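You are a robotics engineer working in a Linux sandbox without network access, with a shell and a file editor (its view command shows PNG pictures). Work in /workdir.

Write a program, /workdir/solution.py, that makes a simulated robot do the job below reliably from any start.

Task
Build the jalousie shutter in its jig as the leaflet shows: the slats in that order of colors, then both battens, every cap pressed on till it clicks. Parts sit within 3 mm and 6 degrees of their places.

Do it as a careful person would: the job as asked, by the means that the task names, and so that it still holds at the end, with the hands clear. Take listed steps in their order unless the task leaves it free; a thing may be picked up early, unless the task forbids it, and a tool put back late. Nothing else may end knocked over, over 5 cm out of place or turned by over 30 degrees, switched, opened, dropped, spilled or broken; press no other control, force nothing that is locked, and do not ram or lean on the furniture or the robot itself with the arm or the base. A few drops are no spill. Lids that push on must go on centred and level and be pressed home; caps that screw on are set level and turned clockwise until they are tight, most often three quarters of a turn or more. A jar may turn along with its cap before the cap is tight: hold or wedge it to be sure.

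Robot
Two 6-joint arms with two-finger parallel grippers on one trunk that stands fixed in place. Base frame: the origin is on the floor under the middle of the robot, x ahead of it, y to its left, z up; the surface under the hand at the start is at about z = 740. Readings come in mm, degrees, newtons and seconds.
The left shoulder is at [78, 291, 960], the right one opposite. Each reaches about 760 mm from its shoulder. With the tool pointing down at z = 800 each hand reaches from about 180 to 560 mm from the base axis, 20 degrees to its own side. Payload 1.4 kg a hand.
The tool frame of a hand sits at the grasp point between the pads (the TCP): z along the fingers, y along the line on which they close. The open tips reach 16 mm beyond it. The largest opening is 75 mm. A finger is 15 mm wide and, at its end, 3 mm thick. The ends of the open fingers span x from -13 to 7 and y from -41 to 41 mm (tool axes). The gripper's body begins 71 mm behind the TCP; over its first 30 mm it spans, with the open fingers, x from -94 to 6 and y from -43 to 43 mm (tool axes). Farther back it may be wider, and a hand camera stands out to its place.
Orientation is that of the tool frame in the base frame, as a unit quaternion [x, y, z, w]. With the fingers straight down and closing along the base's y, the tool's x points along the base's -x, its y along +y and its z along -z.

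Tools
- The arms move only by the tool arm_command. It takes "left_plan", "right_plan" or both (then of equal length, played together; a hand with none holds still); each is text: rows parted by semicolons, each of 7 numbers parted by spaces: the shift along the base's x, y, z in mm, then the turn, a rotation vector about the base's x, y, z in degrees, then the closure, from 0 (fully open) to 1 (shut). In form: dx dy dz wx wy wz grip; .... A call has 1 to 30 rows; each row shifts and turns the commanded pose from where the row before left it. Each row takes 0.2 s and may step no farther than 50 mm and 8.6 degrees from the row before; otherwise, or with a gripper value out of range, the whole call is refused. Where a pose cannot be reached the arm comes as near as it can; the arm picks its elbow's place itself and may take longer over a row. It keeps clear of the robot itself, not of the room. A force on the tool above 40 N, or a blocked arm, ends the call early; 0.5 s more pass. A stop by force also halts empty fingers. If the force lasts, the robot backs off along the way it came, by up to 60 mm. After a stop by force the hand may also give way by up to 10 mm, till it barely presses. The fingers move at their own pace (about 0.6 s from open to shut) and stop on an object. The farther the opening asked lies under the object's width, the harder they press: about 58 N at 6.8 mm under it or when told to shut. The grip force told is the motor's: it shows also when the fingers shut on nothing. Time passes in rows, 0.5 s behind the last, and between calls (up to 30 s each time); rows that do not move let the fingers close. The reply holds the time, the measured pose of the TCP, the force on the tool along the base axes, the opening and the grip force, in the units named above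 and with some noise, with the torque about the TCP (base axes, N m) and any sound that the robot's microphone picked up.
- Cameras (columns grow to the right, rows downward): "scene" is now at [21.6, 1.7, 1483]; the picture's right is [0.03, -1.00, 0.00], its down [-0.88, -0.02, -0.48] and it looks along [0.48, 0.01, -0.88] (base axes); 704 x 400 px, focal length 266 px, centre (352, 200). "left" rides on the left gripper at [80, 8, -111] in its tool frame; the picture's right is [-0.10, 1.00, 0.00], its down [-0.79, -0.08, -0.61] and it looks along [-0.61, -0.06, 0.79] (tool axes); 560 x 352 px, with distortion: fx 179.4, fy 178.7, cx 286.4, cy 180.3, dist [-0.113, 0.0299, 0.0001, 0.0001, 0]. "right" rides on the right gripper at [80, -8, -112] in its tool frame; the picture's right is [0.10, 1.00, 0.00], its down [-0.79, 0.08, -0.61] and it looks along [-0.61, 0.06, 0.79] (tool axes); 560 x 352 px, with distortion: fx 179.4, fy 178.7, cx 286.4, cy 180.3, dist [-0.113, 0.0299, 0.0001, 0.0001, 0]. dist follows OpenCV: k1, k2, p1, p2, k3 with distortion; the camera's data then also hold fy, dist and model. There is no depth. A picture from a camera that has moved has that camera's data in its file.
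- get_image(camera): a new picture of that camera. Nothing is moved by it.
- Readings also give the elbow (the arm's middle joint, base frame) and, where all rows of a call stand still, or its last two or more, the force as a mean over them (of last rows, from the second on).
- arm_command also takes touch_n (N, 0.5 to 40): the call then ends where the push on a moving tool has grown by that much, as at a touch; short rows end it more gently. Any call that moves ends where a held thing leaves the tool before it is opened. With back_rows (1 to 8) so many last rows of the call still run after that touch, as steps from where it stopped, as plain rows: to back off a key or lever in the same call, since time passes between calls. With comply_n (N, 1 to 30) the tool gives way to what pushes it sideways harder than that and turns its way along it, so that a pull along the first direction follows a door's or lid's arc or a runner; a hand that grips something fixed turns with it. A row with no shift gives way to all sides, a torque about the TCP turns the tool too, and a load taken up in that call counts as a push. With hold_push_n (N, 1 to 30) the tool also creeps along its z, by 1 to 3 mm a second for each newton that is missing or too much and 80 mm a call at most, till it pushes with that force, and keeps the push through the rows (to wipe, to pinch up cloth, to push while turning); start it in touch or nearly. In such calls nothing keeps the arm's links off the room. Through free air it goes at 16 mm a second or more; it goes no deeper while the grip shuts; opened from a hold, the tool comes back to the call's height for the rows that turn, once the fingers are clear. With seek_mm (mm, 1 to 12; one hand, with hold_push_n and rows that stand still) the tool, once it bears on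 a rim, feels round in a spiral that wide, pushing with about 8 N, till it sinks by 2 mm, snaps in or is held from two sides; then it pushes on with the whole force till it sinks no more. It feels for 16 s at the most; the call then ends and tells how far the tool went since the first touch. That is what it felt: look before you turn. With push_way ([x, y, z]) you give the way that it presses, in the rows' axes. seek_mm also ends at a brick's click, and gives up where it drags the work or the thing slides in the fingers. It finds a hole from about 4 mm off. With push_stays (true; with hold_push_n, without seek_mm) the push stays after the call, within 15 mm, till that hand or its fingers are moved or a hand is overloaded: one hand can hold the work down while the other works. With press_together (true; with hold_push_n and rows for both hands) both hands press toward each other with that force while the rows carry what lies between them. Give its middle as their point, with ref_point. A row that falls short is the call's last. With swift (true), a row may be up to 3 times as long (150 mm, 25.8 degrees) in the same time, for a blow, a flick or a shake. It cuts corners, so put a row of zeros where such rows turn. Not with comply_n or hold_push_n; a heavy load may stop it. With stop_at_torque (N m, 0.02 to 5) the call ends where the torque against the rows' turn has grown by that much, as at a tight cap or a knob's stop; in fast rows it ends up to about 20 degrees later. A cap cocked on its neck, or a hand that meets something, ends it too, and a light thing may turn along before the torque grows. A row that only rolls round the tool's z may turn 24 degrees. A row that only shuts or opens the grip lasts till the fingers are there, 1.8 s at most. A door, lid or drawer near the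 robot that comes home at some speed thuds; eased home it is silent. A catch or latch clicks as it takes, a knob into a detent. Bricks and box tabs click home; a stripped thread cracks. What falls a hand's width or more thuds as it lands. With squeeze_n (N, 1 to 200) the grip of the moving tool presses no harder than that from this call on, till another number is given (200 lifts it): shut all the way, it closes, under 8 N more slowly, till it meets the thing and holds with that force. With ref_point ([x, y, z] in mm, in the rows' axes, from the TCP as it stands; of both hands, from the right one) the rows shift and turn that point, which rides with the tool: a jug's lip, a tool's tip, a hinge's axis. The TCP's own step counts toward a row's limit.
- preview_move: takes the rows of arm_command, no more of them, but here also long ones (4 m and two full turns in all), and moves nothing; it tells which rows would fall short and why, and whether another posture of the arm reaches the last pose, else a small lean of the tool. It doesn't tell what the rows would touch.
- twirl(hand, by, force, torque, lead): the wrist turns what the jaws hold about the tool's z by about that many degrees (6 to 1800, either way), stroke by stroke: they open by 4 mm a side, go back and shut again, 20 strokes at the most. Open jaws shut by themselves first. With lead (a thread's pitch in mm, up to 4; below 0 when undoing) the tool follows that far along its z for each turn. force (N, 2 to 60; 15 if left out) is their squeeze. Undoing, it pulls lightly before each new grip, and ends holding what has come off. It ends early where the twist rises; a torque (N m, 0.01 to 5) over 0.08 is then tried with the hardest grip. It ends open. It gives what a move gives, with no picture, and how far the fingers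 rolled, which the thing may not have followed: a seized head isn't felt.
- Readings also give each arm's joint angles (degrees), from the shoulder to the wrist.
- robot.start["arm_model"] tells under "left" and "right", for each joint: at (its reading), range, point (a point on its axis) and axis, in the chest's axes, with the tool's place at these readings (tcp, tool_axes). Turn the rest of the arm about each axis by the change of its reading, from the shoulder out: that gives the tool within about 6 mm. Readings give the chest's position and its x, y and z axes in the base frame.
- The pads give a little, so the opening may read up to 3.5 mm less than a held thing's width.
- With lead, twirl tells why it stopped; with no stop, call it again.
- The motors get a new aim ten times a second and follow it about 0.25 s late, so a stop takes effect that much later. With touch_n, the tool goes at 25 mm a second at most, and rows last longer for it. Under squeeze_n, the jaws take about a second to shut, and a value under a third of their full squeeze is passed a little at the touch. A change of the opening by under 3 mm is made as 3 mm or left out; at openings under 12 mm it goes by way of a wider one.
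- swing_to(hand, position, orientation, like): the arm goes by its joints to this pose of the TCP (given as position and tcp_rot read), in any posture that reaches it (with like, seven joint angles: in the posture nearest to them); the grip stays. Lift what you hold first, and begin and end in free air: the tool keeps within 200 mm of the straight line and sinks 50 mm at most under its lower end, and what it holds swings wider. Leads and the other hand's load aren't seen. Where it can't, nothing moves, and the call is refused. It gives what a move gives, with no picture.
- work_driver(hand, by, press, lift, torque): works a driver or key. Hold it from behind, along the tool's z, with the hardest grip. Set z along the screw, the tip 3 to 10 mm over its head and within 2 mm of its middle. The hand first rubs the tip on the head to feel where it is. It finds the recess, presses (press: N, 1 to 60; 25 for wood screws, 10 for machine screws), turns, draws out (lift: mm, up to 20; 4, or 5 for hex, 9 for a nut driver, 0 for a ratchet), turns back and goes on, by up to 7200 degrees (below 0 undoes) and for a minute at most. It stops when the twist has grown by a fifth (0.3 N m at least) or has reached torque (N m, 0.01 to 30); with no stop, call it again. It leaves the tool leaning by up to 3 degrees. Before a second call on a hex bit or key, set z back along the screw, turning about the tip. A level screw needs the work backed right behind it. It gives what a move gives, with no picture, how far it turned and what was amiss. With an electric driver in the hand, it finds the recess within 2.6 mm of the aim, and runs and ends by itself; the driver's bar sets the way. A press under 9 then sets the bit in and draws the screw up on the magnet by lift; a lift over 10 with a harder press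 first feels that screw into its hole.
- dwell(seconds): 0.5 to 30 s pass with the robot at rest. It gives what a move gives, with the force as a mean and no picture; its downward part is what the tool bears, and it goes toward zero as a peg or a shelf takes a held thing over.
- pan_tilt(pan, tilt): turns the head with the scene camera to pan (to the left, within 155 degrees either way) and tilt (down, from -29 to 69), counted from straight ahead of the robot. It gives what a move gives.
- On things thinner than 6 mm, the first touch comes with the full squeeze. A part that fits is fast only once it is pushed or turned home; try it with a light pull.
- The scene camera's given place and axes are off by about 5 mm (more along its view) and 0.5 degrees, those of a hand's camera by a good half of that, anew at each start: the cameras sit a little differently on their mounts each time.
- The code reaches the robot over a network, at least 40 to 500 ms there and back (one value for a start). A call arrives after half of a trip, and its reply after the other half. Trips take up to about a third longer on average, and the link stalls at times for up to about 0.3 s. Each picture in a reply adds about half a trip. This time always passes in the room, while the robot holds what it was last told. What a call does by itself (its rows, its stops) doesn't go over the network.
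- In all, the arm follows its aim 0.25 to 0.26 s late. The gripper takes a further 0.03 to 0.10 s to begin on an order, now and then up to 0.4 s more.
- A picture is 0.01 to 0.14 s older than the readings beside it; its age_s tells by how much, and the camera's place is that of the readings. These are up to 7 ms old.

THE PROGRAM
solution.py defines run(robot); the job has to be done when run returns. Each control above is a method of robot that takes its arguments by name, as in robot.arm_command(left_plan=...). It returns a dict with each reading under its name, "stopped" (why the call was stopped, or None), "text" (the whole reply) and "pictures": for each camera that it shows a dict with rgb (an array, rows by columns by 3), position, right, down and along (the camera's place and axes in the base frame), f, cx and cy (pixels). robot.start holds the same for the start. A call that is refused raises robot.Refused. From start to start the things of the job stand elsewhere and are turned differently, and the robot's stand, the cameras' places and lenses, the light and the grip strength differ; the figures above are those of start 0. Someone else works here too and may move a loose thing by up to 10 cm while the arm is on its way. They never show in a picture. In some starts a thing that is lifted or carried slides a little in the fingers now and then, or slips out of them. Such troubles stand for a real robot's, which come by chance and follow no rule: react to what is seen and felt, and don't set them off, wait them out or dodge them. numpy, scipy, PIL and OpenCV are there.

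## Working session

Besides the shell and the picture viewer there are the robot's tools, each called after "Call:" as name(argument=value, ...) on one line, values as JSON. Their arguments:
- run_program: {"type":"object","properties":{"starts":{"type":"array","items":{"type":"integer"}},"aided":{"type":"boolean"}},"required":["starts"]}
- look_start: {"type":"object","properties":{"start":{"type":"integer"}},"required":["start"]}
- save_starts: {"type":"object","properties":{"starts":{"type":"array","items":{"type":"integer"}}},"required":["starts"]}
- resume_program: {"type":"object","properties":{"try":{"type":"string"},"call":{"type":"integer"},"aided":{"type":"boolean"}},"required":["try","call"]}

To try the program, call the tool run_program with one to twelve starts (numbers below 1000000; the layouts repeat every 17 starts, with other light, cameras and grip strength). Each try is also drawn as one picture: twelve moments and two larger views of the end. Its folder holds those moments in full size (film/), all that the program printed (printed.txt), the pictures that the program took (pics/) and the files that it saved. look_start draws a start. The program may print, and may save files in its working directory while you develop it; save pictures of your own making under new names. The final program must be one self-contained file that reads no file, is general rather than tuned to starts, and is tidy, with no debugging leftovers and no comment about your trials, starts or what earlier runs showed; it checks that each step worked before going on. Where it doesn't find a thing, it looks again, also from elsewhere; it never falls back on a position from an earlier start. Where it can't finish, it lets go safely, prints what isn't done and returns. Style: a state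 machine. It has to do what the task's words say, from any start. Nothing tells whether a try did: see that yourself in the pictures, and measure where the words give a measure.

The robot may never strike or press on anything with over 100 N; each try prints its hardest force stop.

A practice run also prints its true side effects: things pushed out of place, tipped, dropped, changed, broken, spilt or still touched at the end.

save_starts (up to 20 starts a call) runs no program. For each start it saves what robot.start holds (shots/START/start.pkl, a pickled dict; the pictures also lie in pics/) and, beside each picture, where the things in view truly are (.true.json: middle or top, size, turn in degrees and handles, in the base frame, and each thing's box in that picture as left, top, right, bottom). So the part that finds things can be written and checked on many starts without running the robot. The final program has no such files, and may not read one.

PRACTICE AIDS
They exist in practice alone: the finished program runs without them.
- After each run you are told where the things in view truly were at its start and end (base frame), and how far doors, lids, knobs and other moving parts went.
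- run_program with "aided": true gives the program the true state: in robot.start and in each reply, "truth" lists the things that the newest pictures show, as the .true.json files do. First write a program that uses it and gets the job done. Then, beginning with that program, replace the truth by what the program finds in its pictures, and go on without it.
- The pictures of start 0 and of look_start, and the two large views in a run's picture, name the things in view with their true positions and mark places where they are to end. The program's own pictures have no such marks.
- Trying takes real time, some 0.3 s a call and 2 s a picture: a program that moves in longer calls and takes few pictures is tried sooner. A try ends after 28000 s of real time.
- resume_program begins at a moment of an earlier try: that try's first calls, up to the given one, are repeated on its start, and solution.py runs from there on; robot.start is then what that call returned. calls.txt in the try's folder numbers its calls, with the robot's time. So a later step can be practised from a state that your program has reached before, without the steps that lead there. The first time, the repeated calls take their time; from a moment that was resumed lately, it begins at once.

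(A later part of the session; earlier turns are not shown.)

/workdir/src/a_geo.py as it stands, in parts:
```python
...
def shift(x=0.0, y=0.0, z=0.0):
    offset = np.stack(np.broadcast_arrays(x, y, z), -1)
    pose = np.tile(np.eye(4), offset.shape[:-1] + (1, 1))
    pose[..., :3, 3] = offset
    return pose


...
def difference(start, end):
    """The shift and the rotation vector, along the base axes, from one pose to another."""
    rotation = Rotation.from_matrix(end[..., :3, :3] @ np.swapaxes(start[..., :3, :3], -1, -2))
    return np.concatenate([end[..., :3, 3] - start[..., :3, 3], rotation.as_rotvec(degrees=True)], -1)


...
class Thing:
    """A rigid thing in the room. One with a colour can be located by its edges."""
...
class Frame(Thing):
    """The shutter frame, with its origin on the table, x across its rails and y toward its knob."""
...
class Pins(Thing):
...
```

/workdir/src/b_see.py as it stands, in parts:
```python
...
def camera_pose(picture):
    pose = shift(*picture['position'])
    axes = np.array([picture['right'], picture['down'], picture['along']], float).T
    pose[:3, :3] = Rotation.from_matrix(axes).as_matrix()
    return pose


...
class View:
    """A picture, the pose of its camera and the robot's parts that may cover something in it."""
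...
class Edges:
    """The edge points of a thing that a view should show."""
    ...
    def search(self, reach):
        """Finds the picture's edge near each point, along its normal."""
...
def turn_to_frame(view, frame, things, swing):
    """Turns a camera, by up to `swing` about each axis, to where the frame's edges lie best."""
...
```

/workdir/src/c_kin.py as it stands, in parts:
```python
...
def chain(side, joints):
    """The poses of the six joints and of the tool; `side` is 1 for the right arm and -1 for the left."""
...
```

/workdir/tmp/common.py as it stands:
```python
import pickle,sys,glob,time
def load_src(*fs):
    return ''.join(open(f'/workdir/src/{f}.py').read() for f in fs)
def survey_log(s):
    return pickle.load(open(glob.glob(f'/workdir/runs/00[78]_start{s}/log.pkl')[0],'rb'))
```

```bash
cd /workdir && cat src/base0.py solution.py tmp/lay.py tmp/t2.py mont.py zoom.py; ls start0/pics runs/005_start0 runs/006_start0 runs/007_start0; rm -f tmp/cams.pkl tmp/cams2.pkl; df -h . | tail -1
```

```text
import numpy as np, pickle, time, cv2
from scipy.spatial.transform import Rotation as Rot
def rv(w): return Rot.from_rotvec(w).as_matrix()
def lg(R): return Rot.from_matrix(R).as_rotvec()
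def rx(a): return rv([np.radians(a),0,0])
def ry(a): return rv([0,np.radians(a),0])
def rz(a): return rv([0,0,np.radians(a)])
DOWN=np.diag([-1.,1,-1])
RCAN=np.array([[0,0,1.],[0,1,0],[-1,0,0]])
LIM=np.array([[-148,173],[-88,118],[20,175],[-86,86],[4,176],[-116,116.]])
def fk(h,q):
    s=1 if h=='right' else -1
    th=q[1]+q[2]-90+q[3]; a2=np.radians(q[1]); a3=np.radians(q[1]+q[2]-13.76); t=np.radians(th)
    r=20+264*np.sin(a2)+252.24*np.sin(a3)+74*np.cos(t); z=960+264*np.cos(a2)+252.24*np.cos(a3)-74*np.sin(t)
    Y=rz(s*q[0]); R=Y@ry(th)@rz(-s*(q[4]-90))@rx(s*q[5])@RCAN
    return np.array([60,-300*s,0])+Y@[r,0,z]+R@[44,0,166.3],R
def ik(h,p,R):
    s=1 if h=='right' else -1
    W=np.array(p)-R@[44,0,166.3]-[60,-300*s,0]
    yaw=np.degrees(np.arctan2(W[1],W[0])); M=rz(-yaw)@R@RCAN.T
    t=np.arctan2(-M[2,0],M[0,0]); b=np.degrees(np.arcsin(np.clip(M[1,0],-1,1))); g=np.degrees(np.arctan2(-M[1,2],M[1,1]))
    r=np.hypot(W[0],W[1])-74*np.cos(t)-20; z=W[2]+74*np.sin(t)-960; d=np.hypot(r,z)
    e=np.arccos(np.clip((d*d-264**2-252.24**2)/(2*264*252.24),-1,1))
    q2=np.degrees(np.arctan2(r,z)-np.arctan2(252.24*np.sin(e),264+252.24*np.cos(e))); q3=np.degrees(e)+13.76
    q=np.array([s*yaw,q2,q3,np.degrees(t)-q2-q3+90,90-s*b,s*g])
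    return q,d
def ok(h,p,R):
    q,d=ik(h,p,R); return bool((q>=LIM[:,0]).all() and (q<=LIM[:,1]).all())
class Dev:
    def __init__(s,robot):
        s.robot=robot; s.r=robot.start; s.log=[]
        s.cmd={h:s.pose(h) for h in('left','right')}; s.g={'left':0,'right':0}
    def pose(s,h): return np.array(s.r[h+'_position']),Rot.from_quat(s.r[h+'_tcp_rot']).as_matrix()
    def q(s,h): return np.array(s.r[h+'_joint angles'])[[0,1,3,4,5,6]]
    def call(s,name,tag='',**kw):
        r=getattr(s.robot,name)(**kw)
        if 'left_position' in r: s.r=r
        s.log.append(dict(name=name,tag=tag,kw=kw,r=r,state={k:v for k,v in s.r.items() if k!='pictures'},cmd=dict(s.cmd)))
        return r
    def play(s,h,poses,g=None,tag='',**kw):
        if g is not None: s.g[h]=g
        for i in range(0,len(poses),30):
            rows=[]; p0,R0=s.cmd[h]
            for p,R in poses[i:i+30]:
                rows.append(' '.join('%.4f'%v for v in [*(p-p0),*np.degrees(lg(R@R0.T)),s.g[h]])); p0,R0=p,R
            s.cmd[h]=(p0,R0)
            r=s.call('arm_command',tag,**{h+'_plan':';'.join(rows)},**kw)
            ex=[l for l in r['text'].split('\n') if 'reach' in l or 'sound' in l]
            if r['stopped'] or ex: print('  !!',r['stopped'],ex)
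        return r
    def joint(s,h,q1,g=None,tag='',n=1):
        q0,_=ik(h,*s.cmd[h])
        while True:
            P=[fk(h,q0+(q1-q0)*i/n) for i in range(n+1)]
            if all(np.linalg.norm(a[0]-b[0])<35 and np.linalg.norm(lg(a[1]@b[1].T))<np.radians(7.5) for a,b in zip(P,P[1:])): break
            n+=1
        return s.play(h,P[1:],g,tag)
    def go(s,h,p,R,g=None,tag=''):
        if not ok(h,p,R): print('unreachable',h,p,ik(h,p,R)); return None
        return s.joint(h,ik(h,p,R)[0],g,tag)
    def line(s,h,p,R,g=None,step=30,tag='',**kw):
        p0,R0=s.cmd[h]; p=np.array(p,float); w=lg(R@R0.T)
        n=int(max(1,np.ceil(np.linalg.norm(p-p0)/step),np.ceil(np.degrees(np.linalg.norm(w))/7)))
        return s.play(h,[(p0+(p-p0)*i/n,rv(w*i/n)@R0) for i in range(1,n+1)],g,tag,**kw)
    def pic(s,c,tag=''): return s.call('get_image',tag,camera=c)['pictures'][c]
    def save(s): pickle.dump(s.log,open('log.pkl','wb'))
def tool(yaw=0,lean=0,side=0): return rz(yaw)@rx(side)@ry(-lean)@DOWN
import numpy as np, pickle, time, cv2
from scipy.spatial.transform import Rotation as Rot
def rv(w): return Rot.from_rotvec(w).as_matrix()
def lg(R): return Rot.from_matrix(R).as_rotvec()
def rx(a): return rv([np.radians(a),0,0])
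def ry(a): return rv([0,np.radians(a),0])
def rz(a): return rv([0,0,np.radians(a)])
DOWN=np.diag([-1.,1,-1])
RCAN=np.array([[0,0,1.],[0,1,0],[-1,0,0]])
LIM=np.array([[-148,173],[-88,118],[20,175],[-86,86],[4,176],[-116,116.]])
def fk(h,q):
    s=1 if h=='right' else -1
    th=q[1]+q[2]-90+q[3]; a2=np.radians(q[1]); a3=np.radians(q[1]+q[2]-13.76); t=np.radians(th)
    r=20+264*np.sin(a2)+252.24*np.sin(a3)+74*np.cos(t); z=960+264*np.cos(a2)+252.24*np.cos(a3)-74*np.sin(t)
    Y=rz(s*q[0]); R=Y@ry(th)@rz(-s*(q[4]-90))@rx(s*q[5])@RCAN
    return np.array([60,-300*s,0])+Y@[r,0,z]+R@[44,0,166.3],R
def ik(h,p,R):
    s=1 if h=='right' else -1
    W=np.array(p)-R@[44,0,166.3]-[60,-300*s,0]
    yaw=np.degrees(np.arctan2(W[1],W[0])); M=rz(-yaw)@R@RCAN.T
    t=np.arctan2(-M[2,0],M[0,0]); b=np.degrees(np.arcsin(np.clip(M[1,0],-1,1))); g=np.degrees(np.arctan2(-M[1,2],M[1,1]))
    r=np.hypot(W[0],W[1])-74*np.cos(t)-20; z=W[2]+74*np.sin(t)-960; d=np.hypot(r,z)
    e=np.arccos(np.clip((d*d-264**2-252.24**2)/(2*264*252.24),-1,1))
    q2=np.degrees(np.arctan2(r,z)-np.arctan2(252.24*np.sin(e),264+252.24*np.cos(e))); q3=np.degrees(e)+13.76
    q=np.array([s*yaw,q2,q3,np.degrees(t)-q2-q3+90,90-s*b,s*g])
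    return q,d
def ok(h,p,R):
    q,d=ik(h,p,R); return bool((q>=LIM[:,0]).all() and (q<=LIM[:,1]).all())
class Dev:
    def __init__(s,robot):
        s.robot=robot; s.r=robot.start; s.log=[]
        s.cmd={h:s.pose(h) for h in('left','right')}; s.g={'left':0,'right':0}
    def pose(s,h): return np.array(s.r[h+'_position']),Rot.from_quat(s.r[h+'_tcp_rot']).as_matrix()
    def q(s,h): return np.array(s.r[h+'_joint angles'])[[0,1,3,4,5,6]]
    def call(s,name,tag='',**kw):
        r=getattr(s.robot,name)(**kw)
        if 'left_position' in r: s.r=r
        s.log.append(dict(name=name,tag=tag,kw=kw,r=r,state={k:v for k,v in s.r.items() if k!='pictures'},cmd=dict(s.cmd)))
        return r
    def play(s,h,poses,g=None,tag='',**kw):
        if g is not None: s.g[h]=g
        for i in range(0,len(poses),30):
            rows=[]; p0,R0=s.cmd[h]
            for p,R in poses[i:i+30]:
                rows.append(' '.join('%.4f'%v for v in [*(p-p0),*np.degrees(lg(R@R0.T)),s.g[h]])); p0,R0=p,R
            s.cmd[h]=(p0,R0)
            r=s.call('arm_command',tag,**{h+'_plan':';'.join(rows)},**kw)
            ex=[l for l in r['text'].split('\n') if 'reach' in l or 'sound' in l]
            if r['stopped'] or ex: print('  !!',r['stopped'],ex)
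        return r
    def joint(s,h,q1,g=None,tag='',n=1):
        q0,_=ik(h,*s.cmd[h])
        while True:
            P=[fk(h,q0+(q1-q0)*i/n) for i in range(n+1)]
            if all(np.linalg.norm(a[0]-b[0])<35 and np.linalg.norm(lg(a[1]@b[1].T))<np.radians(7.5) for a,b in zip(P,P[1:])): break
            n+=1
        return s.play(h,P[1:],g,tag)
    def go(s,h,p,R,g=None,tag=''):
        if not ok(h,p,R): print('unreachable',h,p,ik(h,p,R)); return None
        return s.joint(h,ik(h,p,R)[0],g,tag)
    def line(s,h,p,R,g=None,step=30,tag='',**kw):
        p0,R0=s.cmd[h]; p=np.array(p,float); w=lg(R@R0.T)
        n=int(max(1,np.ceil(np.linalg.norm(p-p0)/step),np.ceil(np.degrees(np.linalg.norm(w))/7)))
        return s.play(h,[(p0+(p-p0)*i/n,rv(w*i/n)@R0) for i in range(1,n+1)],g,tag,**kw)
    def pic(s,c,tag=''): return s.call('get_image',tag,camera=c)['pictures'][c]
    def save(s): pickle.dump(s.log,open('log.pkl','wb'))
def tool(yaw=0,lean=0,side=0): return rz(yaw)@rx(side)@ry(-lean)@DOWN
def run(robot):
    d=Dev(robot)
    print({h:(d.q(h),d.pose(h)[0]) for h in('left','right')})
    for h in('left','right'): d.joint(h,np.array([-45,5,100,60,90,0.]))
    d.call('pan_tilt',pan=0,tilt=52)
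    d.pic('scene'); d.pic('left'); d.pic('right')
    d.save()
import json,numpy as np,cv2
def truth(s):
    T={}
    for c in('scene','left','right'):
        d=json.load(open(f'shots/{s}/pics/000_{c}.true.json'))
        for t in (d if isinstance(d,list) else d.get('things',d)): T[(t['name'],tuple(t['centre']))]=t
    return list(T.values())
if __name__=='__main__':
  ims=[]
  for s in range(17):
    im=np.full((300,460,3),200,np.uint8); k=.36
    f=lambda x,y:(int(230-y*k),int(300-(x-100)*k))
    for t in truth(s):
        c=t['centre']; sz=t['size']; a=np.radians(t['yaw']); R=np.array([[np.cos(a),-np.sin(a)],[np.sin(a),np.cos(a)]])
        P=np.array([f(*(c[:2]+R@[i*sz[0]/2,j*sz[1]/2])) for i,j in[(1,1),(1,-1),(-1,-1),(-1,1)]])
        col={'blue':(255,0,0),'red':(0,0,255),'yellow':(0,220,220),'green':(0,140,0),'brass':(0,90,160),'shutter':(255,255,255)}.get(t['name'].split()[0],(60,60,60))
        cv2.polylines(im,[P],True,col,2 if t['name'][:2] in('br','sh','gr') else 1)
        if t['name'][:2]=='br': cv2.putText(im,'%d'%np.hypot(c[0]-60,c[1]+300),(P[0][0]+5,P[0][1]),0,.35,(0,0,0))
        if t['name'][:2]=='le': print(s,t)
    for y in(300,-300): cv2.circle(im,f(60,y),int(700*k),(160,160,160))
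    cv2.putText(im,str(s),(5,20),0,.7,(0,0,0)); cv2.rectangle(im,(0,0),(459,299),(0,0,0)); ims.append(im)
  ims+=[ims[0]*0]*3
  cv2.imwrite('tmp/z.png',np.vstack([np.hstack(ims[i:i+4]) for i in range(0,20,4)]))
from common import *
exec(load_src('a_geo','b_see','c_kin'))
from scipy.optimize import least_squares
np.set_printoptions(suppress=True,linewidth=200,precision=1)
for s,U in[(0,[(248.3,104.3),(373.3,97.3),(375,181),(263.3,189)]),(6,[(269.5,77),(397,74),(394,162.5),(280.5,166.7)])]:
    p=[l for l in survey_log(s) if l['name']=='get_image'][0]['r']['pictures']['scene']; v=View(p,camera_pose(p),[])
    def f(x):
        T=shift(x[0],x[1],TABLE)@turn(Z,x[2])@turn(Y,x[3]); w,h=x[4]/2,x[5]
        return (v.project(carry(T,np.array([[0,w,h],[0,-w,h],[0,-w,0],[0,w,0.]])))-U).ravel()
    r=least_squares(f,[720,100,0,20,390,280]); print(r.x,r.fun,v.on_level([(383.7,176.3)],747))
    for u in [(346.7,160.3),(371,158),(371.3,173),(347,175)] if s==0 else [(366.3,137.5),(390.7,137),(390.7,153.7),(366.3,154.3)]:
        x=r.x; T=shift(x[0],x[1],TABLE)@turn(Z,x[2])@turn(Y,x[3]); Ti=inverse(T); e=carry(Ti,v.pose[None,:3,3])[0]; d=Ti[:3,:3]@v.pose[:3,:3]@v.lens.rays([u])[0]; print(e-d*e[0]/d[0])
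import sys
from PIL import Image, ImageDraw
def mont(files,out='tmp/z.png',cols=3,scale=1,rot=True,crop=None):
    ims=[]
    for f in files:
        im=Image.open(f).convert('RGB')
        if rot and 'scene' not in f: im=im.rotate(180)
        if crop: im=im.crop(crop)
        im=im.resize((int(im.width*scale),int(im.height*scale)),Image.BICUBIC)
        ImageDraw.Draw(im).text((3,3),f.split('/')[-1],fill=(255,255,0))
        ims.append(im)
    w=max(i.width for i in ims);h=max(i.height for i in ims)
    W=Image.new('RGB',(w*cols,h*((len(ims)+cols-1)//cols)))
    for i,im in enumerate(ims): W.paste(im,((i%cols)*w,(i//cols)*h))
    W.save(out)
if __name__=='__main__':
    mont(sys.argv[3:],cols=int(sys.argv[1]),scale=float(sys.argv[2]))
import sys
from PIL import Image, ImageDraw
def zoom(f,box,s,out='tmp/z.png',rot=True,grid=10):
    im=Image.open(f).convert('RGB') if isinstance(f,str) else Image.fromarray(f)
    if rot: im=im.rotate(180)
    im=im.crop(box); im=im.resize((im.width*s,im.height*s),Image.BICUBIC)
    d=ImageDraw.Draw(im)
    if grid:
        for x in range((box[0]+grid-1)//grid*grid,box[2],grid):
            d.line([((x-box[0]+.5)*s,0),((x-box[0]+.5)*s,6)],fill=(255,0,255))
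            if x%(2*grid)==0:d.text(((x-box[0])*s,7),str(x),fill=(255,0,255))
        for y in range((box[1]+grid-1)//grid*grid,box[3],grid):
            d.line([(0,(y-box[1]+.5)*s),(6,(y-box[1]+.5)*s)],fill=(255,0,255))
            if y%(2*grid)==0:d.text((7,(y-box[1])*s),str(y),fill=(255,0,255))
    if out: im.save(out)
    return im
runs/005_start0:
calls.txt
film
film.png
log.pkl
pics
printed.txt
solution.py

runs/006_start0:
calls.txt
film
film.png
log.pkl
pics
printed.txt
solution.py

runs/007_start0:
calls.txt
film
film.png
log.pkl
pics
printed.txt
solution.py

start0/pics:
000_left.json
000_left.png
000_right.json
000_right.png
000_scene.json
000_scene.png
/dev/vda        252G  1.8G   80G   3% /
```

View /workdir/start0/pics/000_scene.png

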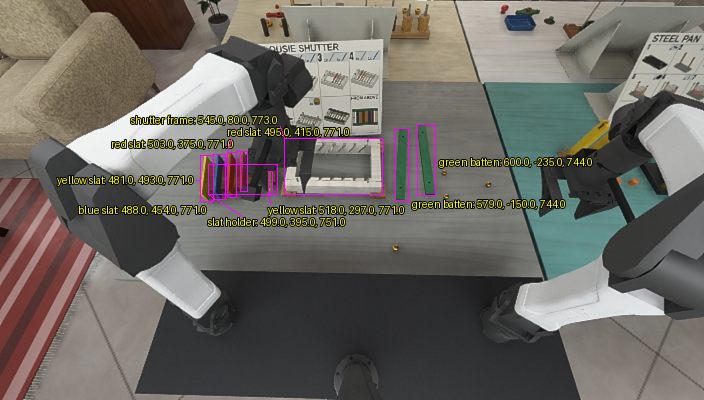

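```bash
cd /workdir && ls runs/004_start0/pics runs/005_start0/pics runs/006_start0/pics runs/007_start0/pics | head -150; python3 mont.py 3 0.9 $(for s in 0 1 3 6 7 9; do ls runs/007_start$s/pics/*scene.png | tail -1; done) runs/008_start12/pics/*scene.png runs/008_start14/pics/*scene.png | tail -1
```

```text
runs/004_start0/pics:
000_left.json
000_left.png
000_right.json
000_right.png
000_scene.json
000_scene.png
002_left.json
002_left.png
009_left.json
009_left.png
011_left.json
011_left.png
013_left.json
013_left.png
016_left.json
016_left.png
018_left.json
018_left.png
020_left.json
020_left.png
023_left.json
023_left.png
025_left.json
025_left.png
027_left.json
027_left.png
030_left.json
030_left.png
032_left.json
032_left.png
035_left.json
035_left.png
037_left.json
037_left.png
038_scene.json
038_scene.png
040_right.json
040_right.png
042_right.json
042_right.png
045_right.json
045_right.png
047_right.json
047_right.png
049_right.json
049_right.png
052_right.json
052_right.png
054_right.json
054_right.png
056_right.json
056_right.png

runs/005_start0/pics:
000_left.json
000_left.png
000_right.json
000_right.png
000_scene.json
000_scene.png
005_scene.json
005_scene.png
007_scene.json
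007_scene.png
009_scene.json
009_scene.png
011_scene.json
011_scene.png
013_scene.json
013_scene.png
016_left.json
016_left.png
019_left.json
019_left.png
021_left.json
021_left.png
023_left.json
023_left.png
025_left.json
025_left.png
028_left.json
028_left.png
030_left.json
030_left.png
032_left.json
032_left.png
035_left.json
035_left.png
037_left.json
037_left.png
039_left.json
039_left.png
042_left.json
042_left.png
044_left.json
044_left.png
047_left.json
047_left.png
049_left.json
049_left.png
051_left.json
051_left.png
054_left.json
054_left.png
056_left.json
056_left.png
059_left.json
059_left.png
061_left.json
061_left.png
063_left.json
063_left.png
065_left.json
065_left.png
068_left.json
068_left.png
070_left.json
070_left.png
072_left.json
072_left.png
074_left.json
074_left.png
077_left.json
077_left.png
079_left.json
079_left.png
081_left.json
081_left.png
083_left.json
083_left.png
086_left.json
086_left.png
088_left.json
088_left.png
090_left.json
090_left.png
092_left.json
092_left.png
095_left.json
095_left.png
097_left.json
097_left.png
099_left.json
099_left.png
101_left.json
101_left.png
104_left.json
104_left.png
106_left.json
```

View /workdir/tmp/z.png

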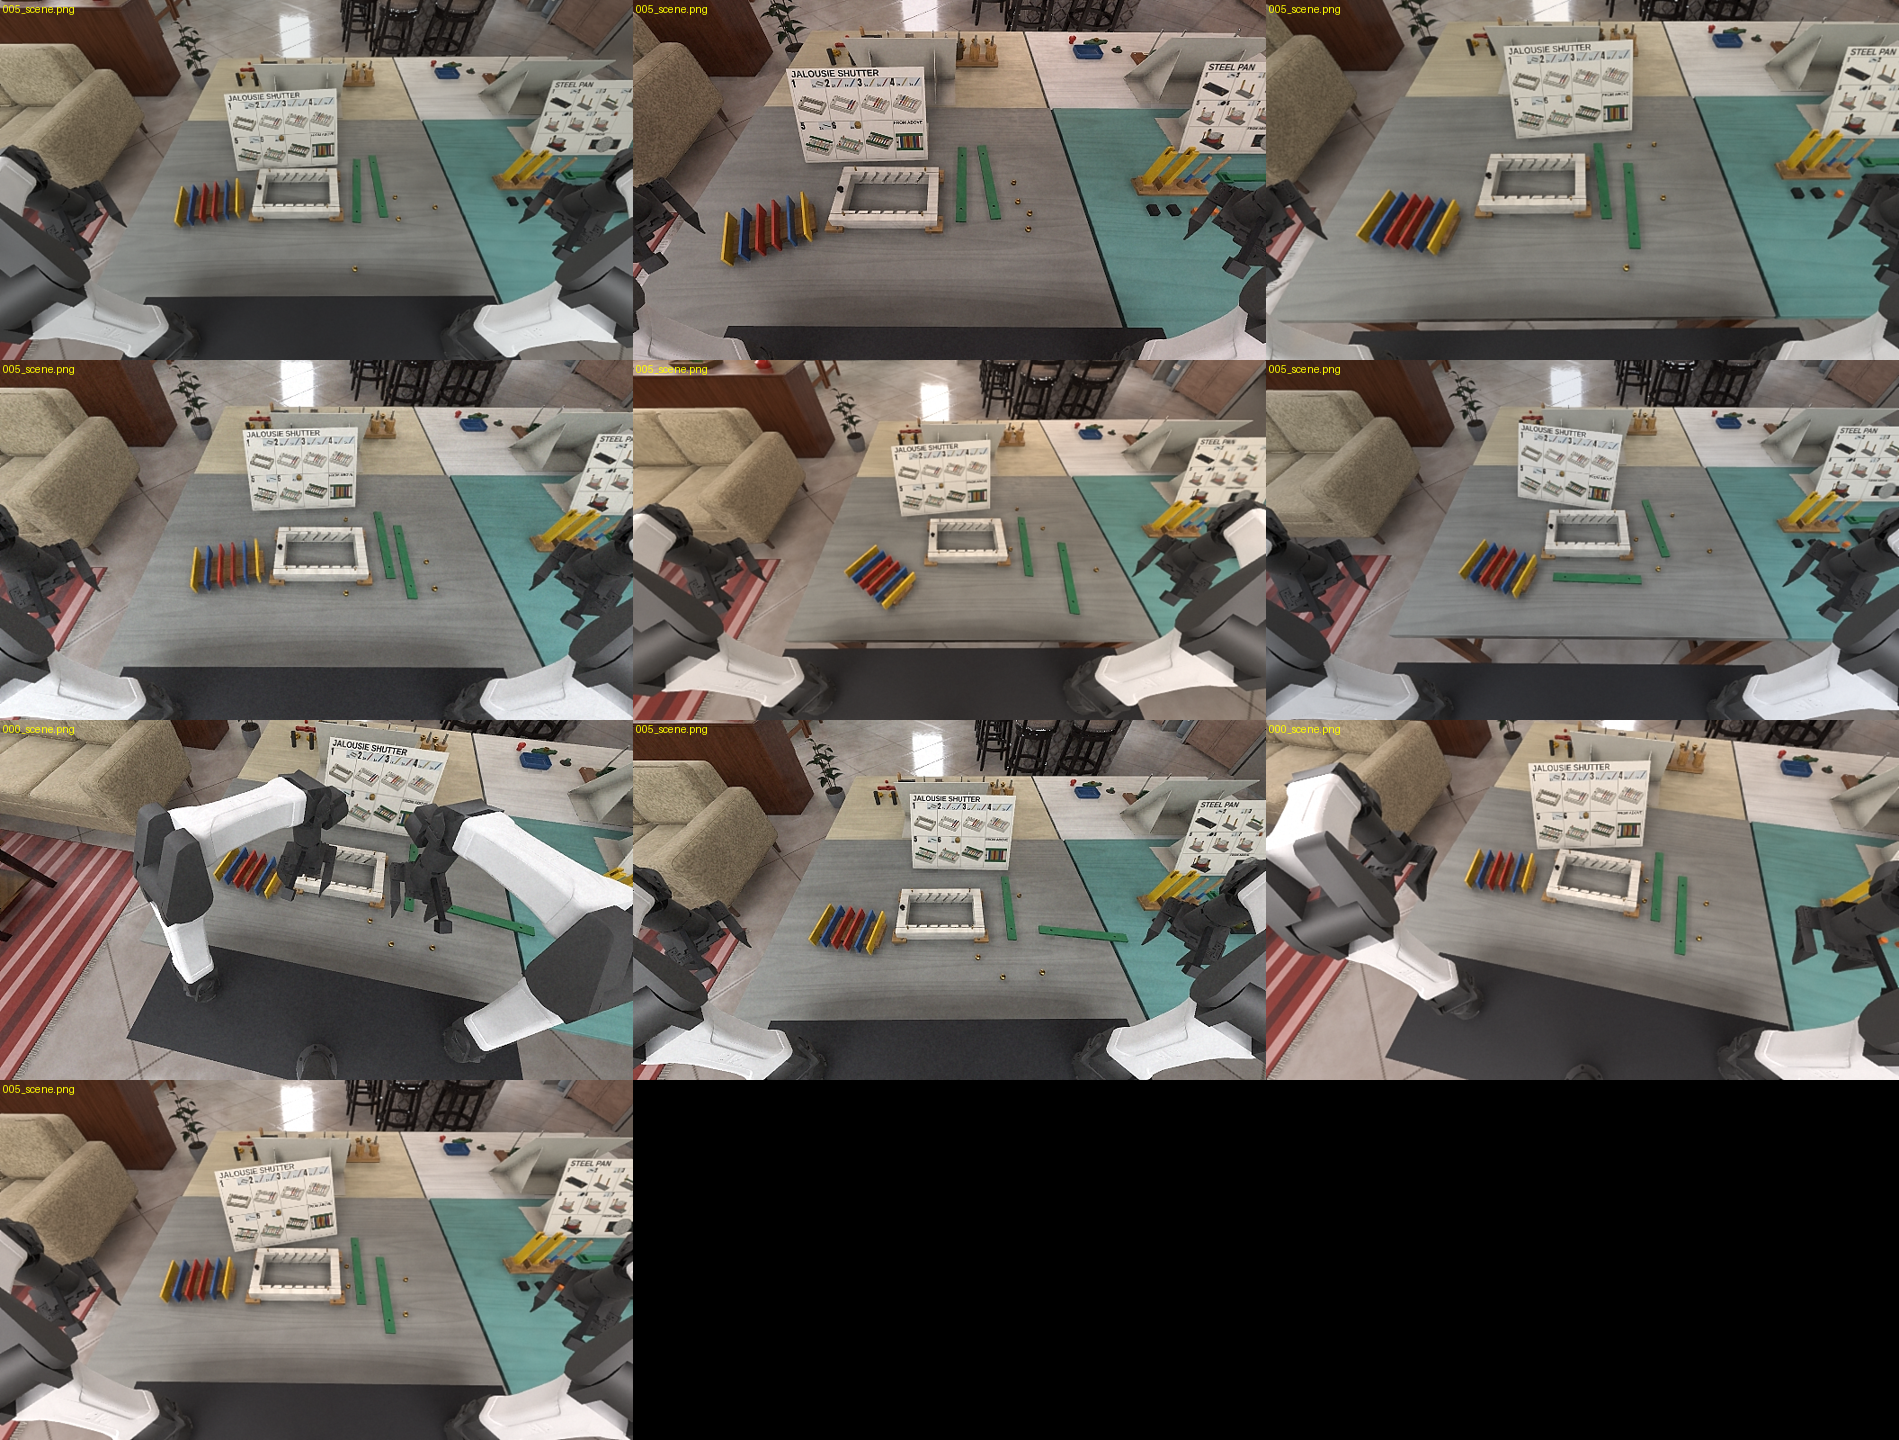

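```bash
cd /workdir && cat > tmp/t3.py <<'EOF'
from common import *
exec(load_src('a_geo','b_see','c_kin'))
for r in ('004','005','006'):
    L=pickle.load(open(f'/workdir/runs/{r}_start0/log.pkl','rb'))
    from collections import Counter
    print(r,Counter((l['tag'],l['kw'].get('camera')) for l in L if l['name']=='get_image'))
    print([(i+1,l['tag'],l['kw']['camera'][0]) for i,l in enumerate(L) if l['name']=='get_image' and l['tag'] not in ('view','hyst')])
print(L[0]['state'].keys())
print(L[0]['r']['text'])
p=[l for l in L if l['name']=='get_image'][0]['r']
print(p.keys(), [ (k,v) for k,v in list(p['pictures'].values())[0].items() if k!='rgb'])
EOF
cd tmp && python3 t3.py; cat ../runs/006_start0/printed.txt | head -80
```

```text
move 4.8 p [ 393.1 -332.   851.3] e [-6.9 -2.   1.3] [-0.6  1.7  0.9] qe [-0.1 -0.2 -0.3  2.2  0.5 -1.2] F [-1.0, -0.3, 2.2] [-0.09, 0.12, 0.05] None
dwell 6.0 p [ 399.  -331.1  851.5] e [-1.  -1.1  1.5] [-0.5  0.3  0.4] qe [ 0.1 -0.2 -0.3  0.7  0.4 -0.5] F [-1.2, -0.6, 2.6] [-0.06, 0.11, 0.04] None
dwell 7.3 p [ 399.  -331.1  851.5] e [-1.  -1.1  1.5] [-0.5  0.3  0.4] qe [ 0.1 -0.2 -0.3  0.7  0.4 -0.5] F [-1.8, -1.0, 2.0] [-0.06, 0.1, 0.02] None
dwell 8.5 p [ 398.9 -331.1  851.4] e [-1.1 -1.1  1.4] [-0.5  0.3  0.4] qe [ 0.1 -0.2 -0.3  0.7  0.4 -0.5] F [-1.8, -0.3, 2.3] [-0.1, 0.12, 0.06] None
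dwell 9.8 p [ 398.9 -331.1  851.3] e [-1.1 -1.1  1.3] [-0.5  0.3  0.4] qe [ 0.1 -0.2 -0.3  0.7  0.4 -0.5] F [-1.2, 0.1, 1.6] [-0.1, 0.1, 0.03] None
dwell 11.0 p [ 398.9 -331.1  851.3] e [-1.1 -1.1  1.3] [-0.5  0.3  0.4] qe [ 0.1 -0.2 -0.2  0.7  0.4 -0.5] F [-1.1, 0.0, 1.9] [-0.03, 0.07, 0.05] None
dwell 12.2 p [ 398.9 -331.1  851.2] e [-1.1 -1.1  1.2] [-0.5  0.3  0.4] qe [ 0.1 -0.1 -0.2  0.7  0.4 -0.5] F [-2.2, 0.1, 1.3] [-0.05, 0.12, 0.01] None
dwell 13.5 p [ 398.8 -331.   851.2] e [-1.2 -1.   1.2] [-0.5  0.4  0.4] qe [ 0.1 -0.1 -0.2  0.7  0.4 -0.5] F [-1.8, 1.0, 1.4] [-0.01, 0.13, 0.05] None
dwell 14.8 p [ 398.8 -331.   851.1] e [-1.2 -1.   1.1] [-0.5  0.4  0.4] qe [ 0.1 -0.1 -0.2  0.7  0.4 -0.5] F [-1.3, -0.2, 1.4] [-0.1, 0.06, 0.06] None
zero 15.7 p [ 398.8 -331.   851.1] e [-1.2 -1.   1.1] [-0.5  0.4  0.4] qe [ 0.1 -0.1 -0.2  0.7  0.4 -0.5] F [-1.8, -0.6, 1.7] [-0.08, 0.05, 0.05] None
zero 16.6 p [ 398.8 -331.   851.1] e [-1.2 -1.   1.1] [-0.5  0.4  0.4] qe [ 0.1 -0.1 -0.2  0.7  0.4 -0.5] F [-0.7, 0.0, 1.1] [-0.06, 0.1, 0.02] None
zero 17.6 p [ 398.8 -331.   851.1] e [-1.2 -1.   1.1] [-0.5  0.4  0.4] qe [ 0.1 -0.1 -0.2  0.7  0.4 -0.5] F [-1.5, -1.2, 1.2] [-0.06, 0.07, 0.06] None
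zero 18.6 p [ 398.8 -331.   851. ] e [-1.2 -1.   1. ] [-0.5  0.4  0.4] qe [ 0.1 -0.1 -0.2  0.7  0.4 -0.5] F [-2.5, -1.3, 1.3] [-0.06, 0.11, 0.02] None
zero 19.5 p [ 398.8 -331.   851. ] e [-1.2 -1.   1. ] [-0.5  0.4  0.4] qe [ 0.1 -0.1 -0.2  0.6  0.4 -0.5] F [-2.1, -0.5, 1.7] [-0.07, 0.09, 0.02] None
zero 20.4 p [ 398.8 -331.   851. ] e [-1.2 -1.   1. ] [-0.5  0.4  0.4] qe [ 0.1 -0.1 -0.2  0.6  0.4 -0.5] F [-1.7, -0.3, 1.6] [-0.07, 0.11, 0.03] None
zero 21.4 p [ 398.8 -331.   851. ] e [-1.2 -1.   1. ] [-0.5  0.4  0.4] qe [ 0.1 -0.1 -0.2  0.6  0.4 -0.5] F [-1.1, -0.4, 1.3] [-0.03, 0.08, 0.05] None
zero 22.3 p [ 398.8 -331.1  850.8] e [-1.2 -1.1  0.8] [-0.5  0.4  0.4] qe [ 0.1 -0.1 -0.2  0.6  0.4 -0.5] F [-1.7, 0.5, 1.5] [-0.06, 0.09, 0.03] None
hover 25.7 p [ 358.7 -328.4  772.5] e [-1.3  1.6  2.5] [0.6 0.3 0.3] qe [-0.  -0.3 -0.3  1.  -0.6 -0.3] F [-1.2, -1.7, 4.3] [0.09, 0.07, 0.08] None
down 26.6 p [ 359.3 -328.7  769.1] e [-0.7  1.3  2.1] [0.6 0.3 0.3] qe [-0.  -0.1 -0.3  0.8 -0.6 -0.3] F [-2.8, -0.9, 2.9] [0.05, 0.07, 0.06] None
down 27.6 p [ 359.9 -329.   766.2] e [-0.1  1.   2.2] [0.6 0.3 0.3] qe [-0.  -0.1 -0.4  0.9 -0.6 -0.3] F [0.6, -0.5, 2.4] [0.09, 0.06, 0.07] None
down 28.5 p [ 359.7 -328.7  762.7] e [-0.3  1.3  1.7] [0.6 0.3 0.3] qe [-0.  -0.1 -0.3  0.7 -0.6 -0.3] F [-0.3, -0.2, 2.5] [0.09, 0.08, 0.07] None
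down 29.5 p [ 359.5 -328.8  759.8] e [-0.5  1.2  1.8] [0.6 0.3 0.3] qe [-0.  -0.1 -0.3  0.8 -0.6 -0.3] F [0.3, -0.1, 3.8] [0.08, 0.07, 0.05] None
down 30.4 p [ 359.3 -328.8  757.3] e [-0.7  1.2  2.3] [0.6 0.3 0.3] qe [-0.  -0.2 -0.2  0.8 -0.6 -0.3] F [-0.2, -1.2, 3.4] [0.1, 0.06, 0.07] None
down 31.4 p [ 359.3 -328.8  755.5] e [-0.7  1.2  3.5] [0.6 0.3 0.3] qe [-0.  -0.5 -0.2  1.  -0.5 -0.3] F [-0.8, 0.0, 6.1] [0.11, 0.04, 0.06] None
down 32.3 p [ 358.7 -329.6  754.8] e [-1.3  0.4  5.8] [0.6 0.5 0.1] qe [-0.2 -0.7 -0.5  1.8 -0.5 -0.3] F [-2.9, 1.2, 16.2] [0.11, -0.15, 0.04] None
down 33.2 p [ 358.6 -329.4  754.4] e [-1.4  0.6  8.4] [0.6 0.8 0.2] qe [-0.1 -1.  -0.8  2.6 -0.5 -0.3] F [-0.5, -0.1, 21.4] [0.19, -0.13, 0.04] None
down 34.1 p [ 356.4 -328.9  753.5] e [-3.6  1.1 10.5] [0.6 1.3 0.1] qe [-0.1 -1.2 -0.9  3.5 -0.5 -0.3] F [-0.3, -0.4, 27.6] [0.13, -0.22, 0.04] None
down 35.1 p [ 354.5 -329.   751.4] e [-5.5  1.  11.4] [0.7 1.9 0.2] qe [-0.2 -1.3 -0.9  4.1 -0.5 -0.3] F [1.6, -1.0, 29.3] [0.14, -0.17, 0.01] None
down 36.1 p [ 353.6 -329.3  750.1] e [-6.4  0.7 13.1] [0.7 2.1 0.1] qe [-0.2 -1.5 -0.9  4.6 -0.5 -0.3] F [0.6, -0.6, 33.8] [0.23, -0.24, 0.0] None
  !! stopped in row 1 (right hand): the force on the tool passed its limit at 43 N (the readings are from after the stop); the commanded pose is now the measured one []
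down 37.2 p [ 358.4 -328.2  754.9] e [-1.6  1.8 20.9] [0.9 1.1 0.1] qe [-0.1 -2.7 -1.5  5.5 -0.7 -0.2] F [0.9, -0.7, 15.8] [0.07, -0.07, -0.03] stopped in row 1 (right hand): the force on the tool passed its limit at 43 N (the readings are from after the stop); the commanded pose is now the measured one
up 40.4 p [ 353.6 -327.6  813.9] e [-6.4  2.4 13.9] [1.  2.3 0.1] qe [-0.  -1.  -1.8  5.1 -0.8 -0.2] F [0.4, 0.0, -3.8] [0.04, -0.06, 0.0] None
  !! stopped in row 13 (right hand): the force on the tool changed by as much as was asked; the commanded pose now lies on the row's line, as far along as the tool got []
touch 44.1 p [ 352.2 -328.4  756.4] e [-7.8  1.6 21.4] [1.  2.6 0. ] qe [-0.2 -2.6 -1.5  6.8 -0.8 -0.2] F [-5.1, 0.6, 2.6] [0.0, 0.01, -0.02] stopped in row 13 (right hand): the force on the tool changed by as much as was asked; the commanded pose now lies on the row's line, as far along as the tool got
t: 44.1
left_position: [296.1, 451.1, 950.5]
left_tcp_rot: [-0.004, 1.0, 0.001, -0.002]
left_force: [0.5, -0.2, 0.8]
left_ft_torque: [0.01, 0.02, 0.01]
left_grip_width: 75.0
left_grip_force: 0.0
left_joint angles: [-28.3, 10.6, 0.0, 99.7, 69.9, 90.2, -27.8]
left_elbow: [119.9, 333.1, 1219.0]
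right_p
zero 45.0 p [ 352.1 -327.9  756.3] e [-7.9  2.1 21.3] [0.9 2.5 0.1] qe [-0.1 -2.7 -1.2  6.6 -0.7 -0.2] F [6.6, -0.4, -1.8] [0.08, 0.06, -0.05] None
zero 46.0 p [ 352.1 -327.9  756.3] e [-7.9  2.1 21.3] [0.9 2.5 0.1] qe [-0.1 -2.7 -1.2  6.5 -0.7 -0.2] F [5.3, -0.1, -0.9] [0.07, 0.05, -0.05] None
push 49.7 p [ 350.  -327.9  754.3] e [-10.    2.1  19.3] [1.  3.3 0.1] qe [-0.1 -2.2 -1.4  6.9 -0.7 -0.2] F [4.3, 0.0, 22.1] [0.06, -0.2, -0.02] None
t: 49.7
left_position: [296.1, 451.1, 950.5]
left_tcp_rot: [-0.004, 1.0, 0.001, -0.002]
left_force: [0.5, 1.2, 0.1]
left_mean force: [0.36, 0.27, 0.19]
left_ft_torque: [-0.06, 0.02, 0.03]
left_grip_width: 75.0
left_grip_force: 0.2
left_joint angles: [-28.3, 10.6, 0.0, 99.7, 69.9, 90.2, -27.8]
left_elbow: [119.9, 333.1, 1219.0]
right_position: [350.0, -327.9, 754.3]
right_tcp_rot: [-0.001, 1.0, 0.009, -0.029]
right_force: [4.3, 0.0, 22.1]
right_mean force: [3.2, -0.16, 20.83]
right_ft_torque: [0.06, -0.2, -0.02]
right_grip_width: 0.0
right_grip_force: 0.1
right_joint angles: [-5.1, 35.8, 0.0, 114.2, 33.3, 89.3, -5.2]
right_elbow: [233.9, -315.0, 1174.0]
right joints allow a turn about the tool's z of: [130.0, -110.0]
chest position: [-0.2, 0.3, 960.1]
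chest axes: [[1.0, 0.0, 0.0002], [0.0, 1.0, -0.0003], [-0.0002, 0.0003, 1.0]]
head pan, tilt: [1.5, 61.4]
stops so far: 1, the hardest at 43 N
zero 50.7 p [ 350.1 -327.9  754.4] e [-9.9  2.1 19.4] [1.  3.2 0.1] qe [-0.1 -2.2 -1.4  6.9 -0.7 -0.2] F [2.6, 0.1, 22.1] [0.05, -0.2, -0.03] None
up 53.6 p [ 352.9 -329.2  804.2] e [-7.1  0.8  9.2] [ 0.9  2.3 -0.2] qe [-0.4 -0.5 -1.3  4.1 -0.7 -0.2] F [2.0, -0.3, -3.7] [0.01, -0.04, -0.04] None
hover 57.7 p [ 558.3 -351.   772. ] e [-1.7 -1.   2. ] [-0.9  0.9 -0.2] qe [ 0.2 -0.4 -0.4  1.7  0.9 -0.4] F [-0.3, 0.6, 3.2] [-0.04, 0.1, -0.1] None
down 58.6 p [ 558.9 -351.2  769.6] e [-1.1 -1.2  2.6] [-0.9  0.8 -0.2] qe [ 0.2 -0.4 -0.5  1.6  0.9 -0.4] F [-2.9, 1.1, 4.1] [-0.03, 0.13, -0.01] None
down 59.6 p [ 559.1 -351.4  766.8] e [-0.9 -1.4  2.8] [-0.9  0.8 -0.2] qe [ 0.2 -0.5 -0.5  1.7  0.9 -0.4] F [-2.7, 0.4, 2.9] [-0.04, 0.09, -0.05] None
down 60.5 p [ 558.6 -351.6  763.7] e [-1.4 -1.6  2.7] [-0.8  0.8 -0.2] qe [ 0.2 -0.5 -0.4  1.6  0.9 -0.4] F [0.2, 0.0, 4.0] [-0.09, 0.09, -0.07] None
down 61.4 p [ 558.4 -351.7  759.8] e [-1.6 -1.7  1.8] [-0.8  0.8 -0.2] qe [ 0.2 -0.3 -0.5  1.6  0.9 -0.4] F [-2.3, 1.1, 3.6] [0.01, 0.11, -0.06] None
down 62.4 p [ 558.8 -351.5  757.5] e [-1.2 -1.5  2.5] [-0.9  0.8 -0.2] qe [ 0.2 -0.4 -0.5  1.6  0.9 -0.4] F [-4.1, 0.8, 3.6] [-0.02, 0.09, -0.06] None
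down 63.3 p [ 559.1 -351.1  755.1] e [-0.9 -1.1  3.1] [-0.8  0.7 -0.2] qe [ 0.2 -0.5 -0.5  1.7  0.9 -0.4] F [-2.7, 0.8, 4.1] [-0.06, 0.11, -0.07] NoneTraceback (most recent call last):
  File "/workdir/tmp/t3.py", line 6, in <module>
    print(r,Counter((l['tag'],l['kw'].get('camera')) for l in L if l['name']=='get_image'))
            ~~~~~~~^^^^^^^^^^^^^^^^^^^^^^^^^^^^^^^^^^^^^^^^^^^^^^^^^^^^^^^^^^^^^^^^^^^^^^^
    self.update(iterable, **kwds)
    ~~~~~~~~~~~^^^^^^^^^^^^^^^^^^
    _count_elements(self, iterable)
    ~~~~~~~~~~~~~~~^^^^^^^^^^^^^^^^
  File "/workdir/tmp/t3.py", line 6, in <genexpr>
    print(r,Counter((l['tag'],l['kw'].get('camera')) for l in L if l['name']=='get_image'))
                                                                   ~^^^^^^^^
TypeError: tuple indices must be integers or slices, not str
```

```bash
cd /workdir && cat > tmp/t3.py <<'EOF'
from common import *
exec(load_src('a_geo','b_see','c_kin'))
for r in ('005','006'):
    L=pickle.load(open(f'/workdir/runs/{r}_start0/log.pkl','rb'))
    from collections import Counter
    print(r,Counter((l['tag'],l['kw'].get('camera')) for l in L if l['name']=='get_image'))
    print([(i+1,l['tag'],l['kw']['camera'][0]) for i,l in enumerate(L) if l['name']=='get_image' and l['tag'] not in ('view','hyst')])
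print(L[0]['state'].keys())
p=[l for l in L if l['name']=='get_image'][0]['r']
print(p.keys(), [ (k,v) for k,v in list(p['pictures'].values())[0].items() if k!='rgb'])
EOF
cd tmp && python3 t3.py
```

```text
005 Counter({('hyst', 'left'): 54, ('view', 'left'): 19, ('batten', 'right'): 9, ('view', 'right'): 8, ('grip', 'right'): 8, ('holder', 'left'): 6, ('', 'scene'): 5, ('h0', 'left'): 1})
[(4, '', 's'), (6, '', 's'), (8, '', 's'), (10, '', 's'), (12, '', 's'), (53, 'h0', 'l'), (164, 'holder', 'l'), (166, 'holder', 'l'), (168, 'holder', 'l'), (170, 'holder', 'l'), (172, 'holder', 'l'), (174, 'holder', 'l'), (194, 'batten', 'r'), (196, 'batten', 'r'), (198, 'batten', 'r'), (200, 'batten', 'r'), (202, 'batten', 'r'), (204, 'batten', 'r'), (206, 'batten', 'r'), (208, 'batten', 'r'), (210, 'batten', 'r'), (212, 'grip', 'r'), (214, 'grip', 'r'), (216, 'grip', 'r'), (218, 'grip', 'r'), (220, 'grip', 'r'), (222, 'grip', 'r'), (224, 'grip', 'r'), (226, 'grip', 'r')]
006 Counter({('side', 'left'): 8, ('side', 'scene'): 4})
[(67, 'side', 'l'), (69, 'side', 'l'), (70, 'side', 's'), (73, 'side', 'l'), (75, 'side', 'l'), (76, 'side', 's'), (79, 'side', 'l'), (81, 'side', 'l'), (82, 'side', 's'), (85, 'side', 'l'), (87, 'side', 'l'), (88, 'side', 's')]
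dict_keys(['stopped', 'text', 't', 'left_position', 'left_tcp_rot', 'left_force', 'left_ft_torque', 'left_grip_width', 'left_grip_force', 'left_joint angles', 'left_elbow', 'right_position', 'right_tcp_rot', 'right_force', 'right_ft_torque', 'right_grip_width', 'right_grip_force', 'right_joint angles', 'right_elbow', "left joints allow a turn about the tool's z of", 'chest position', 'chest axes', 'head pan, tilt', 'truth'])
dict_keys(['stopped', 'text', 'taken', 'truth', 'pictures']) [('position', array([ 343.9,  213.2, 1049.7])), ('right', array([0.9626, 0.2703, 0.0197])), ('down', array([ 0.1521, -0.5989,  0.7863])), ('along', array([ 0.2243, -0.7538, -0.6176])), ('f', 179.4), ('cx', 286.4), ('cy', 180.3), ('fy', 178.7), ('dist', array([-1.13e-01,  2.99e-02,  1.00e-04,  1.00e-04,  0.00e+00])), ('model', 'radial'), ('age_s', 0.022)]
```

```bash
cd /workdir && cat >> tmp/common.py <<'EOF'

import numpy as np, cv2
np.set_printoptions(suppress=True,linewidth=200,precision=2)
def overlay(view,edge_list,k=2,rot=True,text=''):
    im=cv2.resize(np.clip(view.rgb,0,255).astype(np.uint8)[...,::-1],None,fx=k,fy=k,interpolation=cv2.INTER_CUBIC)
    im=np.ascontiguousarray(im)
    for e in edge_list:
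        for p,n,o,t in zip(e.pixels,e.normals,e.offsets,e.trust):
            good=t>0.25 and abs(o)<0.8
            c=tuple(int(round(v*16)) for v in (p+.5)*k-.5)
            cv2.circle(im,c,int(16*(1+k/4)),(0,255,0) if good else (255,0,255),-1,cv2.LINE_AA,4)
    if rot: im=np.ascontiguousarray(im[::-1,::-1])
    cv2.putText(im,text,(4,14),0,.5,(0,255,255),1)
    return im
def tile(ims,cols,out='/workdir/tmp/z.png'):
    h=max(i.shape[0] for i in ims); w=max(i.shape[1] for i in ims)
    W=np.zeros((h*((len(ims)+cols-1)//cols),w*cols,3),np.uint8)
    for i,im in enumerate(ims): W[i//cols*h:i//cols*h+im.shape[0],i%cols*w:i%cols*w+im.shape[1]]=im
    cv2.imwrite(out,W)
EOF
cat > tmp/t4.py <<'EOF'
from common import *
exec(load_src('a_geo','b_see','c_kin'))
L=pickle.load(open(f'/workdir/runs/005_start0/log.pkl','rb'))
frame=Frame(shift(545,80,740)); pins=Pins(frame.pose)
ims=[]
def parts(st):
    out=[]
    for h,side in(('left',-1),('right',1)):
        q=np.array(st[h+'_joint angles'])[[0,1,3,4,5,6]]; F=chain(side,q)
        for s in(1,-1): out.append(Thing(FINGERS[s],F[6]@shift(y=s*st[h+'_grip_width']/2)))
    return out
for i,l in enumerate(L):
    if l['name']=='get_image' and l['tag'] in('view',):
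        h=l['kw']['camera']; p=l['r']['pictures'][h]
        v=View(p,camera_pose(p),parts(l['state'])); t0=time.time()
        turn_to_frame(v,frame,[frame],4.8); t1=time.time()
        f=Fit(v,[(v,frame)],[frame],[10,10,10,2,2,2],6)
        print(i,h,f.count,'%.2f'%f.share,difference(camera_pose(p),v.pose),f.doubt,'%.2f %.2f'%(t1-t0,time.time()-t1))
        ims.append(overlay(v,f.edges+[Edges(v,pins,[frame]).search(1.5)],1,text=str(i)))
tile(ims[::2][:12],3)
EOF
cd tmp && python3 t4.py
```

```text
14 left 278 0.98 [ 2.85  4.34  1.98 -0.44  0.63 -1.94] [0.47 0.91 0.76 0.15 0.11 0.06] 0.06 0.05
16 left 259 0.99 [ 3.51  5.26  1.75  0.07  0.74 -1.53] [0.32 0.58 0.48 0.12 0.1  0.04] 0.05 0.05
18 left 236 0.99 [ 2.33  5.71  1.01  0.28  0.81 -2.08] [0.18 0.43 0.14 0.08 0.06 0.04] 0.05 0.05
20 left 187 0.95 [ 1.65  4.46  1.24  0.52  0.87 -1.98] [0.24 0.39 0.13 0.07 0.07 0.08] 0.04 0.05
22 left 166 0.96 [ 1.96  6.37  0.41  0.46  1.07 -1.57] [0.41 0.35 0.31 0.07 0.13 0.08] 0.04 0.04
24 left 115 0.76 [ 6.07  2.23  1.32  2.04  1.78 -1.41] [0.91 0.29 0.64 0.09 0.32 0.07] 0.03 0.04
26 left 157 0.93 [ 2.24  6.55 -0.33  0.74  1.07 -1.95] [0.34 0.38 0.18 0.06 0.11 0.09] 0.03 0.04
28 left 147 0.95 [ 2.51  5.64 -0.16  1.09  0.85 -1.95] [0.28 0.38 0.23 0.06 0.12 0.1 ] 0.03 0.04
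30 left 159 0.96 [ 0.71  6.56 -0.12  0.96  1.1  -1.85] [0.31 0.34 0.21 0.05 0.09 0.1 ] 0.03 0.04
32 left 146 0.88 [ 1.45  6.28  0.38  1.11  0.8  -2.  ] [0.3  0.43 0.21 0.04 0.11 0.13] 0.04 0.04
34 left 219 0.98 [ 2.83  5.47  0.18  0.34  0.86 -1.75] [0.13 0.36 0.21 0.07 0.06 0.05] 0.04 0.04
36 left 224 0.95 [ 3.84  4.95  1.47 -0.57  0.48 -1.48] [0.2  0.45 0.5  0.12 0.07 0.04] 0.05 0.04
38 left 230 0.99 [ 3.88  3.76  1.42 -0.39  0.51 -1.7 ] [0.19 0.48 0.27 0.1  0.07 0.04] 0.04 0.05
40 left 177 0.93 [ 3.92  1.84 -2.25 -0.88  0.41 -1.65] [0.67 0.34 0.79 0.12 0.22 0.04] 0.04 0.04
42 left 197 0.96 [ 4.42  2.02 -1.32 -0.09  0.6  -1.5 ] [0.47 0.13 0.27 0.05 0.14 0.05] 0.04 0.04
44 left 209 0.85 [ 4.65 -0.58 -0.69  0.25  0.36 -1.76] [0.4  0.37 0.3  0.09 0.13 0.05] 0.05 0.05
46 left 213 0.96 [ 3.63 -1.03 -2.19 -0.35  0.41 -1.77] [0.66 0.2  0.37 0.06 0.17 0.05] 0.04 0.04
48 left 198 0.93 [ 2.79  6.14  2.52  1.18  1.88 -1.57] [0.11 0.43 0.19 0.06 0.05 0.07] 0.04 0.04
50 left 270 1.00 [ 1.66  3.99  0.82  0.69  0.79 -1.99] [0.2  0.57 0.35 0.11 0.07 0.05] 0.05 0.05
177 right 278 0.98 [-9.66 -3.11 -1.01  3.38 -0.71 -1.26] [0.44 0.73 0.95 0.15 0.12 0.06] 0.05 0.06
179 right 160 0.65 [  4.8  -11.14  -5.67   4.8    0.68   1.06] [0.44 0.4  0.76 0.12 0.14 0.08] 0.05 0.05
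181 right 205 0.96 [-8.41 -6.28  2.48  2.54 -0.65 -0.72] [0.11 0.19 0.34 0.06 0.08 0.04] 0.04 0.05
183 right 121 0.55 [-7.15 -3.85 -3.62  4.21 -0.75 -0.44] [0.15 0.57 0.37 0.09 0.11 0.12] 0.04 0.04
185 right 237 0.96 [-9.25 -4.71  2.29  2.58 -0.03 -0.05] [0.08 0.49 0.17 0.06 0.05 0.07] 0.05 0.05
187 right 202 0.96 [-6.2  -7.06  0.02  2.99 -0.78 -0.68] [0.21 0.11 0.39 0.06 0.09 0.04] 0.04 0.04
189 right 209 0.92 [-5.5  -6.93 -2.25  2.84 -0.05 -1.53] [0.38 0.15 0.58 0.08 0.14 0.05] 0.04 0.05
191 right 184 0.94 [-5.9  -7.31 -2.94  2.77  0.06 -0.89] [0.42 0.23 0.37 0.06 0.14 0.06] 0.04 0.04
```

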